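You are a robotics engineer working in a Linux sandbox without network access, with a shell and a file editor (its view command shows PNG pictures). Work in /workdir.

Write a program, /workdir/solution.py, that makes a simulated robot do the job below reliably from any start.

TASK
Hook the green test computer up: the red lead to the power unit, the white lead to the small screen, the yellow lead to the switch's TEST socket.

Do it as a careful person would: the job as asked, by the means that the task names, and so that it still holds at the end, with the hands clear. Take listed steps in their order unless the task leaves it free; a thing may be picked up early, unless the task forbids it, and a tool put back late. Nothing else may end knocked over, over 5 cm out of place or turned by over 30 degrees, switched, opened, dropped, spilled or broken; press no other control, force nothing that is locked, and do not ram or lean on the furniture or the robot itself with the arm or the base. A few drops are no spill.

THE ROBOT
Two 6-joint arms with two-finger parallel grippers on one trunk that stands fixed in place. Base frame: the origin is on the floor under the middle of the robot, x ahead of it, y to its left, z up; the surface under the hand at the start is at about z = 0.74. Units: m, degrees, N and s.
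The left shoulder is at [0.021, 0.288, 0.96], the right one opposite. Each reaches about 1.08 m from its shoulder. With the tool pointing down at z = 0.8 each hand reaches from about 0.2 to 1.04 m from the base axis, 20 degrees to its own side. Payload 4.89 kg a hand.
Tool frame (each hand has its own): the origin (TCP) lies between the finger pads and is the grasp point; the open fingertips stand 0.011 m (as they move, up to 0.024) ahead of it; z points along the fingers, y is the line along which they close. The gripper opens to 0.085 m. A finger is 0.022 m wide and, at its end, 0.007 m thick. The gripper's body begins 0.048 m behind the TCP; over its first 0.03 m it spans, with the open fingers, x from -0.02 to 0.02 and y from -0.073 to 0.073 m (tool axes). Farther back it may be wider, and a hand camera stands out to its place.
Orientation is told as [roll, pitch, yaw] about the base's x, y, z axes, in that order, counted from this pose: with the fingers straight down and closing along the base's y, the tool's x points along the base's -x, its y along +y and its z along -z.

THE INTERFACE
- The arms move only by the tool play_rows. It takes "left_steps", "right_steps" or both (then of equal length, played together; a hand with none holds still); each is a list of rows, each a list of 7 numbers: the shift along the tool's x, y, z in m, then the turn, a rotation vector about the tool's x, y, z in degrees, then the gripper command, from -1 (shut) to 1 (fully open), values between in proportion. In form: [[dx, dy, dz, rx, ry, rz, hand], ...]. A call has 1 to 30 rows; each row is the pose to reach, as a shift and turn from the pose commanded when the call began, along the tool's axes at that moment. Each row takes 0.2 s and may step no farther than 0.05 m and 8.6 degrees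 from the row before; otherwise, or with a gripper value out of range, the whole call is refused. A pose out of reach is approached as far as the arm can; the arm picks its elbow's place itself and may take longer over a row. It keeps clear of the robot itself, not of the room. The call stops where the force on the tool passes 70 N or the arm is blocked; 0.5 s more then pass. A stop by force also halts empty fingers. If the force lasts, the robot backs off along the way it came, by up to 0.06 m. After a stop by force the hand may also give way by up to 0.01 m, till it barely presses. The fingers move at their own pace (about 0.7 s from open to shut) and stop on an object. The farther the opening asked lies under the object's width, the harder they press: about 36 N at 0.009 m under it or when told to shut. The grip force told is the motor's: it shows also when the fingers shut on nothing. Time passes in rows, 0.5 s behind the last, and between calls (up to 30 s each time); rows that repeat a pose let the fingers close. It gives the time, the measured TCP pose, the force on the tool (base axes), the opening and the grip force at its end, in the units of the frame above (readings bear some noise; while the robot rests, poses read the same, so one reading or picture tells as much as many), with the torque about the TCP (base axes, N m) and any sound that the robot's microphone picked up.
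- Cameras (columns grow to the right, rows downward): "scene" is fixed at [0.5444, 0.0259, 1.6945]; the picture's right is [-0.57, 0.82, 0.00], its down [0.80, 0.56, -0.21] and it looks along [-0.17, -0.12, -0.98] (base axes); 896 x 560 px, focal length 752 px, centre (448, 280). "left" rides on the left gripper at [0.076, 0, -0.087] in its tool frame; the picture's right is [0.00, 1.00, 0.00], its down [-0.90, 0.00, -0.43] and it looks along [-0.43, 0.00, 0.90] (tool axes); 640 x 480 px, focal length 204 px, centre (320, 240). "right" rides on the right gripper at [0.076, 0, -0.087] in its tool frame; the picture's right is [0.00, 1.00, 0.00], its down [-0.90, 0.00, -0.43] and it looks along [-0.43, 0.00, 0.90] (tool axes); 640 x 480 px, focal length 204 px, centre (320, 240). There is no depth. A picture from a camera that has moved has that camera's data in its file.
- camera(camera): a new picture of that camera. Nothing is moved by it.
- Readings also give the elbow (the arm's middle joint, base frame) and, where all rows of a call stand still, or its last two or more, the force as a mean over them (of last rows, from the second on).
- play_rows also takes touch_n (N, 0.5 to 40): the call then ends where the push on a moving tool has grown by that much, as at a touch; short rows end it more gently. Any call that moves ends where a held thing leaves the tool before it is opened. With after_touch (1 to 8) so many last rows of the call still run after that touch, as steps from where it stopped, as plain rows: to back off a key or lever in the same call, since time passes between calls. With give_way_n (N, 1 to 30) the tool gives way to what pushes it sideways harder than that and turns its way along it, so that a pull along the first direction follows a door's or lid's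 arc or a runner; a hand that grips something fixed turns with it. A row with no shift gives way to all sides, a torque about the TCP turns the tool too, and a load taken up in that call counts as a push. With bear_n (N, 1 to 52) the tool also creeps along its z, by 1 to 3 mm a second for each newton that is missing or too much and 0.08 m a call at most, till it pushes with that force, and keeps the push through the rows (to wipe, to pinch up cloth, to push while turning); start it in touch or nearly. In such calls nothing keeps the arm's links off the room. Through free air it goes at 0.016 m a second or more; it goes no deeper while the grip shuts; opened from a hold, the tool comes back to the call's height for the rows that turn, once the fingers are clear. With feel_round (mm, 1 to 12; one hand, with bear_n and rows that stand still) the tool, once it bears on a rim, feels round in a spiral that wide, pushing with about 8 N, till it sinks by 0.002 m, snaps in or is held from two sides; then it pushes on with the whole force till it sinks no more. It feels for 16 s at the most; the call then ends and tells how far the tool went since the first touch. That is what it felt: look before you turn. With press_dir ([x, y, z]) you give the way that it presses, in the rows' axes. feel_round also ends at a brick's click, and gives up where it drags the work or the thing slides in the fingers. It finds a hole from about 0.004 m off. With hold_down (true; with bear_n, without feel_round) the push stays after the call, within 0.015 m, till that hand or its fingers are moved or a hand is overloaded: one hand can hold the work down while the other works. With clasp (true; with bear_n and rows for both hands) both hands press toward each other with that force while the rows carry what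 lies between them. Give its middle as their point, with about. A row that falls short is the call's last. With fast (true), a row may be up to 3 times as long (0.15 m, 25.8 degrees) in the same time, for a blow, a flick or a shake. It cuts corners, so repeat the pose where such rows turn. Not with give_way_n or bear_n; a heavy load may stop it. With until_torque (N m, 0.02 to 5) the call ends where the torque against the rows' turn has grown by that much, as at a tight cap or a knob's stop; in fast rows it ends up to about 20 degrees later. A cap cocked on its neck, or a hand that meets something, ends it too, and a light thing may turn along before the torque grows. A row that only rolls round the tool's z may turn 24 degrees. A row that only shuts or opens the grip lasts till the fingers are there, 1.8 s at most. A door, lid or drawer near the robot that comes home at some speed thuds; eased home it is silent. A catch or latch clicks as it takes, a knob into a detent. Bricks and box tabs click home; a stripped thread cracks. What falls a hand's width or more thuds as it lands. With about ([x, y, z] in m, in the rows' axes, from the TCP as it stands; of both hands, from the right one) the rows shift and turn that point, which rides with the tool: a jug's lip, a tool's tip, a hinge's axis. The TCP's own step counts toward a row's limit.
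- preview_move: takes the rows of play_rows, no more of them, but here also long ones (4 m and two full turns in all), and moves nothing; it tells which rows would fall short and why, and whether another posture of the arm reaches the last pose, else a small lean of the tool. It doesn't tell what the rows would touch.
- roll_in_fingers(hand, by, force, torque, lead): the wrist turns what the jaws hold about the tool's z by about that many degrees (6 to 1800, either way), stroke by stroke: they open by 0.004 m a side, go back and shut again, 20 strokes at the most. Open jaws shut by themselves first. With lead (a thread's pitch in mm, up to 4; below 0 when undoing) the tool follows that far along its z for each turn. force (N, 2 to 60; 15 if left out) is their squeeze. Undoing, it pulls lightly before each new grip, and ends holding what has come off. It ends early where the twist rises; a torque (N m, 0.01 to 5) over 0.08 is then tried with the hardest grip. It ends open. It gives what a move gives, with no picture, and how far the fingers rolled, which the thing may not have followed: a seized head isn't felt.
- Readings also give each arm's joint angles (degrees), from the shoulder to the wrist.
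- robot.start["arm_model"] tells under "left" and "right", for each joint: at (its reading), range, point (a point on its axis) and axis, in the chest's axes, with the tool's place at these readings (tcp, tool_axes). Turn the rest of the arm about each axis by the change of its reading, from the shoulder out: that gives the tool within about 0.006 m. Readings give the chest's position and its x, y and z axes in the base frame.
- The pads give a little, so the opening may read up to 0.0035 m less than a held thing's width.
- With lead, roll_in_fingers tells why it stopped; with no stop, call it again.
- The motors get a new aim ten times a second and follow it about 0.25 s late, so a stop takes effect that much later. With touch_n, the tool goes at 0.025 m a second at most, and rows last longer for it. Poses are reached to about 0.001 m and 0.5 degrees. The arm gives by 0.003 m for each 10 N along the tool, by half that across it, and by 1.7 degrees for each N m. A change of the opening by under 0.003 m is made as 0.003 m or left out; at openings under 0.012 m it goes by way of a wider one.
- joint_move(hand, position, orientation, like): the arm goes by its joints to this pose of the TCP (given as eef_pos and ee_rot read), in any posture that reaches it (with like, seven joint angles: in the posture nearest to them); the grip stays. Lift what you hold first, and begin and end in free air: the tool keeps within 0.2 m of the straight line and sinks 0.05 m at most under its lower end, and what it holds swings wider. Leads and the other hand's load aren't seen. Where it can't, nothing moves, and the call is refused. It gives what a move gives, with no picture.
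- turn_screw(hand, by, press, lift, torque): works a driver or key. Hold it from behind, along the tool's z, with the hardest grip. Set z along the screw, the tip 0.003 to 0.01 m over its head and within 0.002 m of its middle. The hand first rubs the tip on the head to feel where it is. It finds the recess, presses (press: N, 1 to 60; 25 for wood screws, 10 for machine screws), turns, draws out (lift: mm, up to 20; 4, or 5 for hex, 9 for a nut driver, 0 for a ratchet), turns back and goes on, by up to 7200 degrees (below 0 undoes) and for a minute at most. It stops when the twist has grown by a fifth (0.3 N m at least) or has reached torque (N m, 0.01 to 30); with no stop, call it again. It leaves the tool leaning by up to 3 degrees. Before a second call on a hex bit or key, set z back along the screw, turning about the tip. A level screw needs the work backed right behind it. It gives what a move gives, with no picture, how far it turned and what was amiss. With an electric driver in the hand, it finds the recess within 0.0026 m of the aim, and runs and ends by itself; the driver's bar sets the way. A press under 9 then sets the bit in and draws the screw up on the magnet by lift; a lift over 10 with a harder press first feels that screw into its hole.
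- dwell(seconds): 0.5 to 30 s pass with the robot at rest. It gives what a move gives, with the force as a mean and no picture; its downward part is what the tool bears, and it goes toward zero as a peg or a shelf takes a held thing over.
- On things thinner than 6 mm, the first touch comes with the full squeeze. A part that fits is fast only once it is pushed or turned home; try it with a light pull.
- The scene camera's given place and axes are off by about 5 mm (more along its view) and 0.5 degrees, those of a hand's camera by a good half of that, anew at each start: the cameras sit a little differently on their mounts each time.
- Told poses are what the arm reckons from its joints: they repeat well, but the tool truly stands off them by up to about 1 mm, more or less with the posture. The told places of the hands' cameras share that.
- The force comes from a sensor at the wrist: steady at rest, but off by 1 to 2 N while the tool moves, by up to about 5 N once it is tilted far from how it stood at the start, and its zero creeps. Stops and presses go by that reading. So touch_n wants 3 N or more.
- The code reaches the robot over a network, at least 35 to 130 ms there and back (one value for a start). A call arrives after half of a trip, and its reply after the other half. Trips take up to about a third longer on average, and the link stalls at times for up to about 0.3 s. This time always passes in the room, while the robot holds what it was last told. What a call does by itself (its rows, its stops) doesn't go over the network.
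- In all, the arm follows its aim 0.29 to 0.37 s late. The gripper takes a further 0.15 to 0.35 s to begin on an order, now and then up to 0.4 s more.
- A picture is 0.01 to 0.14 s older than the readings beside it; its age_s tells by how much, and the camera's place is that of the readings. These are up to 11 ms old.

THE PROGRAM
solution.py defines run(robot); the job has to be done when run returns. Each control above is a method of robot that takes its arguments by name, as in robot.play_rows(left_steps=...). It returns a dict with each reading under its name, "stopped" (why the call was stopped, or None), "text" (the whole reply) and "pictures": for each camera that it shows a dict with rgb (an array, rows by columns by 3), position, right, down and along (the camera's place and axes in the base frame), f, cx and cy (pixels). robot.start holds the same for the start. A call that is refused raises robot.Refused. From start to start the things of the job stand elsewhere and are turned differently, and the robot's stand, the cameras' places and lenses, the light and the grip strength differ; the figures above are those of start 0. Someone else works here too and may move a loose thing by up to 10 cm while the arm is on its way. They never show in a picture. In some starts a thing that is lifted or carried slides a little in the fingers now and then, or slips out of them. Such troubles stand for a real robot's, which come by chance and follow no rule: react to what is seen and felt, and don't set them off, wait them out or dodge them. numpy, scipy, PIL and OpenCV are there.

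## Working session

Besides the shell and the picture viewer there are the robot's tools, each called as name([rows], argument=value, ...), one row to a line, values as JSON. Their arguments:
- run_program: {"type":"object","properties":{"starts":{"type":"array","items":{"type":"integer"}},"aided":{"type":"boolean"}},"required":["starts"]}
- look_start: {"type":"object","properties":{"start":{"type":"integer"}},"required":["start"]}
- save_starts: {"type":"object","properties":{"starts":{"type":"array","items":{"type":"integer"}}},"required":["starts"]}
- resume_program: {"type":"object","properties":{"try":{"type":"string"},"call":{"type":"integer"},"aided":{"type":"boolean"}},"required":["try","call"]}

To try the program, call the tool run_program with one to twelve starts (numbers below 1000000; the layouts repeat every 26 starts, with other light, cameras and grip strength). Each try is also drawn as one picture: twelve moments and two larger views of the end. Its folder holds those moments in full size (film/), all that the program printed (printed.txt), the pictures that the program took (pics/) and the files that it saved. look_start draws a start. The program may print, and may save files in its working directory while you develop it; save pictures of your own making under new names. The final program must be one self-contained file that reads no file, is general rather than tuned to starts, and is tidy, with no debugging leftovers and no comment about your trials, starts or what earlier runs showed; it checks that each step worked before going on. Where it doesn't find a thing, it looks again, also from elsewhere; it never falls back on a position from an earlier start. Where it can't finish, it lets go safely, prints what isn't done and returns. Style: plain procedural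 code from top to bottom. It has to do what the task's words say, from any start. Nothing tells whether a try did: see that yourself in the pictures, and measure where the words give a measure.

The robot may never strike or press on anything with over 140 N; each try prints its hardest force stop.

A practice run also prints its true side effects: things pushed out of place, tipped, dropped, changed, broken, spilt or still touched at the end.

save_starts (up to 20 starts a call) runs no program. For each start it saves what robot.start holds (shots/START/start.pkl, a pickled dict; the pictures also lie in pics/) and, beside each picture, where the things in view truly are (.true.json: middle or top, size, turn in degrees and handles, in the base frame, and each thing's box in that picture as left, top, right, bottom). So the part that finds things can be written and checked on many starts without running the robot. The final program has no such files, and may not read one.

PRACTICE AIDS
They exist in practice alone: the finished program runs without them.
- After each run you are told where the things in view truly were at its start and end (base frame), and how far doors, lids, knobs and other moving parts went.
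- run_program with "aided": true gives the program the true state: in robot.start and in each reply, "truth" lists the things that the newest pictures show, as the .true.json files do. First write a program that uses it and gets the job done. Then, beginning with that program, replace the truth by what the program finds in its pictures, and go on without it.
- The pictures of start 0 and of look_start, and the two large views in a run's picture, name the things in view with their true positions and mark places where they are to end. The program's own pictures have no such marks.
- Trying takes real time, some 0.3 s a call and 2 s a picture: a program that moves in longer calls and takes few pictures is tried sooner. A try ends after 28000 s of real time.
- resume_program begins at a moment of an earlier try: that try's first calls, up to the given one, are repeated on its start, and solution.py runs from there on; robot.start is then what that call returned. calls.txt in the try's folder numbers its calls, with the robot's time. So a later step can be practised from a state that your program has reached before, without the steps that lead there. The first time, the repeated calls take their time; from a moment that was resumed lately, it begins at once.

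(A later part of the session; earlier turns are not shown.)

run_program(starts=[26,27,28,31,35,36,41,42,43,46,50,30], aided=true)

```text
start 26: the program ran to its end; ended at 514 s after 364 calls; force stops 0; side effects: none; picture: runs/012_start26/film.png
truly, at the start (base frame, m): red lead middle [0.446, 0.004, 0.743]; red plug middle [0.519, 0.073, 0.746], turned -75.0 degrees; red plug middle [0.539, -0.025, 0.746], turned -77.0 degrees; white lead middle [0.421, -0.122, 0.743]; white plug middle [0.525, 0.028, 0.746], turned -85.0 degrees; white plug middle [0.535, -0.261, 0.746], turned -89.0 degrees; yellow lead middle [0.456, -0.117, 0.743]; yellow plug middle [0.533, -0.073, 0.746], turned -89.0 degrees; yellow plug middle [0.534, -0.159, 0.746], turned -89.0 degrees; pencil middle [0.685, 0.255, 0.744], turned 8.0 degrees; red tray middle [0.47, 0.285, 0.753], turned -90.0 degrees; parts bin middle [0.69, 0.4, 0.802], turned -90.0 degrees; used adapter board middle [0.745, 0.415, 0.748], turned -104.0 degrees; used adapter board middle [0.778, 0.38, 0.748], turned -82.0 degrees; battery unit case middle [0.465, 0.46, 0.765], turned -90.0 degrees; yellow clamp bar middle [0.36, 0.35, 0.745], turned -88.0 degrees
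truly, at the end (base frame, m): red lead middle [0.47, 0.041, 0.768]; red plug middle [0.556, 0.09, 0.776], turned -90.0 degrees; red plug middle [0.554, -0.01, 0.776], turned -90.0 degrees; white lead middle [0.449, -0.205, 0.756]; white plug middle [0.554, -0.062, 0.776], turned -90.0 degrees; white plug middle [0.555, -0.35, 0.776], turned -90.0 degrees; yellow lead middle [0.48, -0.157, 0.769]; yellow plug middle [0.556, -0.114, 0.776], turned -90.0 degrees; yellow plug middle [0.557, -0.2, 0.776], turned -90.0 degrees; red tray middle [0.47, 0.285, 0.753], turned -90.0 degrees; battery unit case middle [0.465, 0.46, 0.765], turned -90.0 degrees; parts bin middle [0.69, 0.4, 0.802], turned -90.0 degrees; yellow clamp bar middle [0.36, 0.35, 0.745], turned -88.0 degrees; pencil middle [0.685, 0.255, 0.744], turned 8.0 degrees
6 plugged; []

start 27: the program ran to its end; ended at 588 s after 407 calls; force stops 0; side effects: none; picture: runs/012_start27/film.png
truly, at the start (base frame, m): red lead middle [0.66, 0.052, 0.743]; red plug middle [0.739, 0.111, 0.746], turned -83.0 degrees; red plug middle [0.751, 0.012, 0.746], turned -83.0 degrees; white lead middle [0.637, -0.22, 0.743]; white plug middle [0.751, -0.08, 0.746], turned -92.0 degrees; white plug middle [0.74, -0.368, 0.746], turned -92.0 degrees; yellow lead middle [0.603, -0.063, 0.743]; yellow plug middle [0.687, -0.037, 0.746], turned -101.0 degrees; yellow plug middle [0.67, -0.121, 0.747], turned -102.0 degrees; yellow clamp bar middle [0.61, 0.35, 0.745], turned -88.0 degrees; red tray middle [0.72, 0.285, 0.753], turned -90.0 degrees
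truly, at the end (base frame, m): red lead middle [0.721, 0.04, 0.767]; red plug middle [0.805, 0.09, 0.776], turned -90.0 degrees; red plug middle [0.806, -0.01, 0.776], turned -90.0 degrees; white lead middle [0.699, -0.205, 0.755]; white plug middle [0.805, -0.062, 0.776], turned -90.0 degrees; white plug middle [0.805, -0.35, 0.776], turned -90.0 degrees; yellow lead middle [0.73, -0.157, 0.77]; yellow plug middle [0.807, -0.114, 0.776], turned -90.0 degrees; yellow plug middle [0.807, -0.2, 0.776], turned -90.0 degrees; yellow clamp bar middle [0.61, 0.35, 0.745], turned -88.0 degrees; red tray middle [0.72, 0.285, 0.753], turned -90.0 degrees
6 plugged; []

start 28: the program ran to its end; ended at 437 s after 309 calls; force stops 0; side effects: none; picture: runs/012_start28/film.png
truly, at the start (base frame, m): red lead middle [0.693, -0.07, 0.749]; red plug middle [0.754, 0.007, 0.746], turned -69.0 degrees; red plug middle [0.79, -0.086, 0.746], turned -69.0 degrees; white lead middle [0.552, -0.113, 0.737]; white plug middle [0.696, -0.006, 0.746], turned -107.0 degrees; white plug middle [0.614, -0.283, 0.746], turned -106.0 degrees; yellow lead middle [0.666, -0.224, 0.743]; yellow plug middle [0.753, -0.206, 0.746], turned -107.0 degrees; yellow plug middle [0.728, -0.288, 0.746], turned -107.0 degrees; yellow clamp bar middle [0.61, 0.3, 0.745], turned -88.0 degrees; red tray middle [0.72, 0.235, 0.753], turned -90.0 degrees
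truly, at the end (base frame, m): red lead middle [0.721, -0.009, 0.772]; red plug middle [0.806, 0.04, 0.776], turned -90.0 degrees; red plug middle [0.805, -0.06, 0.776], turned -90.0 degrees; white lead middle [0.699, -0.255, 0.755]; white plug middle [0.805, -0.112, 0.776], turned -90.0 degrees; white plug middle [0.804, -0.4, 0.775], turned -90.0 degrees; yellow lead middle [0.73, -0.207, 0.769]; yellow plug middle [0.807, -0.164, 0.776], turned -90.0 degrees; yellow plug middle [0.806, -0.25, 0.776], turned -90.0 degrees; yellow clamp bar middle [0.61, 0.3, 0.745], turned -88.0 degrees; battery unit case middle [0.715, 0.41, 0.765], turned -90.0 degrees; red tray middle [0.72, 0.235, 0.753], turned -90.0 degrees
6 plugged; []

start 31: the program ran to its end; ended at 486 s after 350 calls; force stops 0; side effects: none; picture: runs/012_start31/film.png
truly, at the start (base frame, m): red lead middle [0.721, -0.022, 0.749]; red plug middle [0.774, 0.061, 0.746], turned -64.0 degrees; red plug middle [0.818, -0.029, 0.746], turned -64.0 degrees; white lead middle [0.666, -0.195, 0.743]; white plug middle [0.762, -0.043, 0.746], turned -86.0 degrees; white plug middle [0.784, -0.33, 0.746], turned -86.0 degrees; yellow lead middle [0.715, -0.128, 0.743]; yellow plug middle [0.799, -0.101, 0.746], turned -101.0 degrees; yellow plug middle [0.783, -0.185, 0.746], turned -101.0 degrees; yellow clamp bar middle [0.66, 0.35, 0.745], turned -88.0 degrees; red tray middle [0.77, 0.285, 0.753], turned -90.0 degrees; blue battery middle [0.662, 0.505, 0.749], turned -2.0 degrees
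truly, at the end (base frame, m): red lead middle [0.771, 0.038, 0.774]; red plug middle [0.854, 0.09, 0.776], turned -90.0 degrees; red plug middle [0.855, -0.01, 0.776], turned -90.0 degrees; white lead middle [0.749, -0.205, 0.756]; white plug middle [0.855, -0.062, 0.776], turned -90.0 degrees; white plug middle [0.855, -0.35, 0.776], turned -90.0 degrees; yellow lead middle [0.779, -0.157, 0.769]; yellow plug middle [0.857, -0.114, 0.776], turned -90.0 degrees; yellow plug middle [0.856, -0.2, 0.776], turned -90.0 degrees; yellow clamp bar middle [0.66, 0.35, 0.745], turned -88.0 degrees; battery unit case middle [0.765, 0.46, 0.765], turned -90.0 degrees; red tray middle [0.77, 0.285, 0.753], turned -90.0 degrees
6 plugged; []

start 35: the program ran to its end; ended at 419 s after 303 calls; force stops 0; side effects: none; picture: runs/012_start35/film.png
truly, at the start (base frame, m): red lead middle [0.637, 0.054, 0.743]; red plug middle [0.735, 0.049, 0.746], turned -123.0 degrees; red plug middle [0.68, -0.035, 0.746], turned -123.0 degrees; white lead middle [0.645, -0.266, 0.743]; white plug middle [0.763, -0.131, 0.746], turned -94.0 degrees; white plug middle [0.743, -0.418, 0.746], turned -94.0 degrees; yellow lead middle [0.705, -0.186, 0.743]; yellow plug middle [0.793, -0.19, 0.746], turned -121.0 degrees; yellow plug middle [0.749, -0.263, 0.746], turned -121.0 degrees; yellow clamp bar middle [0.61, 0.3, 0.745], turned -88.0 degrees; red tray middle [0.72, 0.235, 0.753], turned -90.0 degrees
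truly, at the end (base frame, m): red lead middle [0.72, -0.009, 0.766]; red plug middle [0.805, 0.04, 0.776], turned -90.0 degrees; red plug middle [0.804, -0.06, 0.776], turned -90.0 degrees; white lead middle [0.698, -0.255, 0.755]; white plug middle [0.804, -0.112, 0.776], turned -90.0 degrees; white plug middle [0.804, -0.4, 0.776], turned -90.0 degrees; yellow lead middle [0.73, -0.207, 0.766]; yellow plug middle [0.807, -0.164, 0.775], turned -90.0 degrees; yellow plug middle [0.807, -0.25, 0.775], turned -90.0 degrees; yellow clamp bar middle [0.61, 0.3, 0.745], turned -88.0 degrees; battery unit case middle [0.715, 0.41, 0.765], turned -90.0 degrees; red tray middle [0.72, 0.235, 0.753], turned -90.0 degrees
6 plugged; []

start 36: the program ran to its end; ended at 458 s after 333 calls; force stops 0; side effects: none; picture: runs/012_start36/film.png
truly, at the start (base frame, m): red lead middle [0.631, 0.008, 0.744]; red plug middle [0.683, 0.097, 0.746], turned -60.0 degrees; red plug middle [0.734, -0.013, 0.746], turned -74.0 degrees; white lead middle [0.594, -0.027, 0.742]; white plug middle [0.755, 0.024, 0.746], turned -129.0 degrees; white plug middle [0.605, -0.218, 0.746], turned -135.0 degrees; yellow lead middle [0.71, -0.154, 0.743]; yellow plug middle [0.798, -0.144, 0.746], turned -112.0 degrees; yellow plug middle [0.765, -0.223, 0.746], turned -112.0 degrees; red tray middle [0.72, 0.285, 0.753], turned -90.0 degrees; yellow clamp bar middle [0.61, 0.35, 0.745], turned -88.0 degrees; battery unit case middle [0.715, 0.46, 0.765], turned -90.0 degrees; blue battery middle [0.612, 0.505, 0.749], turned -2.0 degrees; pencil middle [0.935, 0.255, 0.744], turned 8.0 degrees; parts bin middle [0.94, 0.4, 0.802], turned -90.0 degrees
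truly, at the end (base frame, m): red lead middle [0.721, 0.04, 0.768]; red plug middle [0.806, 0.09, 0.776], turned -90.0 degrees; red plug middle [0.806, -0.01, 0.776], turned -90.0 degrees; white lead middle [0.699, -0.205, 0.755]; white plug middle [0.805, -0.062, 0.776], turned -90.0 degrees; white plug middle [0.805, -0.35, 0.776], turned -90.0 degrees; yellow lead middle [0.73, -0.157, 0.77]; yellow plug middle [0.808, -0.114, 0.776], turned -90.0 degrees; yellow plug middle [0.807, -0.2, 0.776], turned -90.0 degrees; red tray middle [0.72, 0.285, 0.753], turned -90.0 degrees
6 plugged; []

start 41: the program ran to its end; ended at 550 s after 350 calls; force stops 0; side effects: none; picture: runs/012_start41/film.png
truly, at the start (base frame, m): red lead middle [0.668, -0.018, 0.744]; red plug middle [0.76, 0.018, 0.746], turned -99.0 degrees; red plug middle [0.745, -0.081, 0.746], turned -99.0 degrees; white lead middle [0.701, -0.161, 0.743]; white plug middle [0.815, -0.022, 0.746], turned -92.0 degrees; white plug middle [0.803, -0.309, 0.746], turned -92.0 degrees; yellow lead middle [0.72, -0.1, 0.743]; yellow plug middle [0.805, -0.077, 0.746], turned -104.0 degrees; yellow plug middle [0.784, -0.16, 0.746], turned -104.0 degrees; yellow clamp bar middle [0.66, 0.3, 0.745], turned -88.0 degrees; red tray middle [0.77, 0.235, 0.753], turned -90.0 degrees; blue battery middle [0.662, 0.455, 0.749], turned -2.0 degrees; battery unit case middle [0.765, 0.41, 0.765], turned -90.0 degrees
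truly, at the end (base frame, m): red lead middle [0.77, -0.01, 0.767]; red plug middle [0.855, 0.04, 0.776], turned -90.0 degrees; red plug middle [0.855, -0.06, 0.776], turned -90.0 degrees; white lead middle [0.749, -0.255, 0.755]; white plug middle [0.854, -0.112, 0.776], turned -90.0 degrees; white plug middle [0.855, -0.4, 0.776], turned -90.0 degrees; yellow lead middle [0.78, -0.207, 0.77]; yellow plug middle [0.856, -0.164, 0.776], turned -90.0 degrees; yellow plug middle [0.857, -0.25, 0.776], turned -90.0 degrees; yellow clamp bar middle [0.66, 0.3, 0.745], turned -88.0 degrees; battery unit case middle [0.765, 0.41, 0.765], turned -90.0 degrees; red tray middle [0.77, 0.235, 0.753], turned -90.0 degrees
6 plugged; []

start 42: the program ran to its end; ended at 340 s after 264 calls; force stops 0; side effects: none; picture: runs/012_start42/film.png
truly, at the start (base frame, m): red lead middle [0.683, 0.071, 0.743]; red plug middle [0.779, 0.093, 0.746], turned -107.0 degrees; red plug middle [0.75, -0.002, 0.746], turned -107.0 degrees; white lead middle [0.719, -0.124, 0.743]; white plug middle [0.821, 0.027, 0.746], turned -85.0 degrees; white plug middle [0.834, -0.26, 0.746], turned -87.0 degrees; yellow lead middle [0.695, -0.181, 0.745]; yellow plug middle [0.773, -0.137, 0.746], turned -89.0 degrees; yellow plug middle [0.773, -0.223, 0.747], turned -90.0 degrees; yellow clamp bar middle [0.66, 0.35, 0.745], turned -88.0 degrees; red tray middle [0.77, 0.285, 0.753], turned -90.0 degrees; blue battery middle [0.662, 0.505, 0.749], turned -2.0 degrees; battery unit case middle [0.765, 0.46, 0.765], turned -90.0 degrees
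truly, at the end (base frame, m): red lead middle [0.67, 0.175, 0.743]; red plug middle [0.752, 0.11, 0.746], turned -153.0 degrees; red plug middle [0.665, 0.088, 0.746], turned -146.0 degrees; white lead middle [0.685, -0.083, 0.743]; white plug middle [0.671, 0.142, 0.746], turned -31.0 degrees; white plug middle [0.828, -0.257, 0.746], turned -107.0 degrees; yellow lead middle [0.695, -0.179, 0.743]; yellow plug middle [0.773, -0.137, 0.746], turned -90.0 degrees; yellow plug middle [0.773, -0.223, 0.747], turned -92.0 degrees; yellow clamp bar middle [0.66, 0.35, 0.745], turned -88.0 degrees; battery unit case middle [0.765, 0.46, 0.765], turned -90.0 degrees; red tray middle [0.77, 0.285, 0.753], turned -90.0 degrees
0 plugged; ['Cannot finish: the red lead would not go in']

start 43: the program ran to its end; ended at 634 s after 459 calls; force stops 0; side effects: none; picture: runs/012_start43/film.png
truly, at the start (base frame, m): red lead middle [0.729, -0.018, 0.743]; red plug middle [0.783, 0.064, 0.746], turned -64.0 degrees; red plug middle [0.827, -0.026, 0.746], turned -63.0 degrees; white lead middle [0.774, -0.312, 0.743]; white plug middle [0.853, -0.15, 0.746], turned -79.0 degrees; white plug middle [0.907, -0.433, 0.746], turned -79.0 degrees; yellow lead middle [0.707, -0.102, 0.744]; yellow plug middle [0.766, -0.036, 0.747], turned -71.0 degrees; yellow plug middle [0.794, -0.118, 0.746], turned -71.0 degrees; yellow clamp bar middle [0.66, 0.35, 0.745], turned -88.0 degrees; red tray middle [0.77, 0.285, 0.753], turned -90.0 degrees
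truly, at the end (base frame, m): red lead middle [0.771, 0.041, 0.766]; red plug middle [0.855, 0.09, 0.776], turned -90.0 degrees; red plug middle [0.855, -0.01, 0.776], turned -90.0 degrees; white lead middle [0.76, -0.206, 0.759]; white plug middle [0.854, -0.062, 0.776], turned -91.0 degrees; white plug middle [0.855, -0.35, 0.776], turned -90.0 degrees; yellow lead middle [0.78, -0.158, 0.766]; yellow plug middle [0.856, -0.114, 0.776], turned -90.0 degrees; yellow plug middle [0.857, -0.2, 0.776], turned -90.0 degrees; yellow clamp bar middle [0.66, 0.35, 0.745], turned -88.0 degrees; battery unit case middle [0.765, 0.46, 0.765], turned -90.0 degrees; red tray middle [0.77, 0.285, 0.753], turned -90.0 degrees
6 plugged; []

start 46: the program ran to its end; ended at 487 s after 338 calls; force stops 0; side effects: none; picture: runs/012_start46/film.png
truly, at the start (base frame, m): red lead middle [0.694, 0.03, 0.744]; red plug middle [0.774, 0.087, 0.746], turned -85.0 degrees; red plug middle [0.783, -0.013, 0.746], turned -85.0 degrees; white lead middle [0.689, -0.07, 0.743]; white plug middle [0.835, 0.036, 0.746], turned -107.0 degrees; white plug middle [0.75, -0.239, 0.746], turned -107.0 degrees; yellow lead middle [0.75, -0.17, 0.743]; yellow plug middle [0.804, -0.1, 0.746], turned -67.0 degrees; yellow plug middle [0.838, -0.18, 0.746], turned -67.0 degrees; yellow clamp bar middle [0.66, 0.35, 0.745], turned -88.0 degrees; red tray middle [0.77, 0.285, 0.753], turned -90.0 degrees
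truly, at the end (base frame, m): red lead middle [0.77, 0.04, 0.767]; red plug middle [0.855, 0.09, 0.776], turned -90.0 degrees; red plug middle [0.856, -0.01, 0.776], turned -90.0 degrees; white lead middle [0.748, -0.206, 0.756]; white plug middle [0.854, -0.062, 0.776], turned -90.0 degrees; white plug middle [0.854, -0.35, 0.776], turned -90.0 degrees; yellow lead middle [0.78, -0.157, 0.77]; yellow plug middle [0.856, -0.114, 0.776], turned -90.0 degrees; yellow plug middle [0.857, -0.2, 0.776], turned -90.0 degrees; yellow clamp bar middle [0.66, 0.35, 0.745], turned -88.0 degrees; battery unit case middle [0.765, 0.46, 0.765], turned -90.0 degrees; red tray middle [0.77, 0.285, 0.753], turned -90.0 degrees
6 plugged; []

start 50: the program ran to its end; ended at 486 s after 356 calls; force stops 0; side effects: none; picture: runs/012_start50/film.png
truly, at the start (base frame, m): red lead middle [0.458, -0.005, 0.744]; red plug middle [0.518, 0.074, 0.746], turned -67.0 degrees; red plug middle [0.556, -0.019, 0.746], turned -67.0 degrees; white lead middle [0.493, -0.054, 0.743]; white plug middle [0.648, 0.036, 0.746], turned -113.0 degrees; white plug middle [0.537, -0.229, 0.746], turned -113.0 degrees; yellow lead middle [0.562, -0.111, 0.743]; yellow plug middle [0.643, -0.074, 0.746], turned -95.0 degrees; yellow plug middle [0.636, -0.16, 0.746], turned -95.0 degrees; pencil middle [0.785, 0.255, 0.744], turned 8.0 degrees; red tray middle [0.57, 0.285, 0.753], turned -90.0 degrees; parts bin middle [0.79, 0.4, 0.802], turned -90.0 degrees; used adapter board middle [0.96, 0.245, 0.744], turned -142.0 degrees; used adapter board middle [0.845, 0.415, 0.748], turned -104.0 degrees; yellow clamp bar middle [0.46, 0.35, 0.745], turned -88.0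 degrees; battery unit case middle [0.565, 0.46, 0.765], turned -90.0 degrees
truly, at the end (base frame, m): red lead middle [0.57, 0.041, 0.766]; red plug middle [0.656, 0.09, 0.776], turned -90.0 degrees; red plug middle [0.654, -0.01, 0.776], turned -90.0 degrees; white lead middle [0.549, -0.205, 0.754]; white plug middle [0.655, -0.062, 0.776], turned -90.0 degrees; white plug middle [0.655, -0.35, 0.775], turned -90.0 degrees; yellow lead middle [0.58, -0.157, 0.77]; yellow plug middle [0.657, -0.114, 0.776], turned -90.0 degrees; yellow plug middle [0.657, -0.2, 0.776], turned -90.0 degrees; red tray middle [0.57, 0.285, 0.753], turned -90.0 degrees; parts bin middle [0.79, 0.4, 0.802], turned -90.0 degrees
6 plugged; []

start 30: the program ran to its end; ended at 522 s after 354 calls; force stops 0; side effects: none; picture: runs/012_start30/film.png
truly, at the start (base frame, m): red lead middle [0.447, -0.039, 0.743]; red plug middle [0.524, 0.022, 0.746], turned -82.0 degrees; red plug middle [0.538, -0.077, 0.746], turned -82.0 degrees; white lead middle [0.311, -0.047, 0.739]; white plug middle [0.462, 0.051, 0.746], turned -110.0 degrees; white plug middle [0.362, -0.22, 0.746], turned -110.0 degrees; yellow lead middle [0.453, -0.225, 0.743]; yellow plug middle [0.525, -0.174, 0.746], turned -84.0 degrees; yellow plug middle [0.534, -0.259, 0.746], turned -84.0 degrees; red tray middle [0.47, 0.285, 0.753], turned -90.0 degrees; pencil middle [0.685, 0.255, 0.744], turned 8.0 degrees; parts bin middle [0.69, 0.4, 0.802], turned -90.0 degrees; yellow clamp bar middle [0.36, 0.35, 0.745], turned -88.0 degrees; battery unit case middle [0.465, 0.46, 0.765], turned -90.0 degrees; used adapter board middle [0.745, 0.415, 0.748], turned -104.0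 degrees; used adapter board middle [0.86, 0.245, 0.744], turned -142.0 degrees
truly, at the end (base frame, m): red lead middle [0.473, 0.038, 0.758]; red plug middle [0.556, 0.09, 0.776], turned -90.0 degrees; red plug middle [0.554, -0.01, 0.776], turned -90.0 degrees; white lead middle [0.448, -0.205, 0.756]; white plug middle [0.555, -0.062, 0.777], turned -90.0 degrees; white plug middle [0.554, -0.35, 0.776], turned -91.0 degrees; yellow lead middle [0.48, -0.157, 0.769]; yellow plug middle [0.557, -0.114, 0.776], turned -90.0 degrees; yellow plug middle [0.557, -0.2, 0.776], turned -90.0 degrees; red tray middle [0.47, 0.285, 0.753], turned -90.0 degrees; parts bin middle [0.69, 0.4, 0.802], turned -90.0 degrees; pencil middle [0.685, 0.255, 0.744], turned 8.0 degrees
6 plugged; []
```

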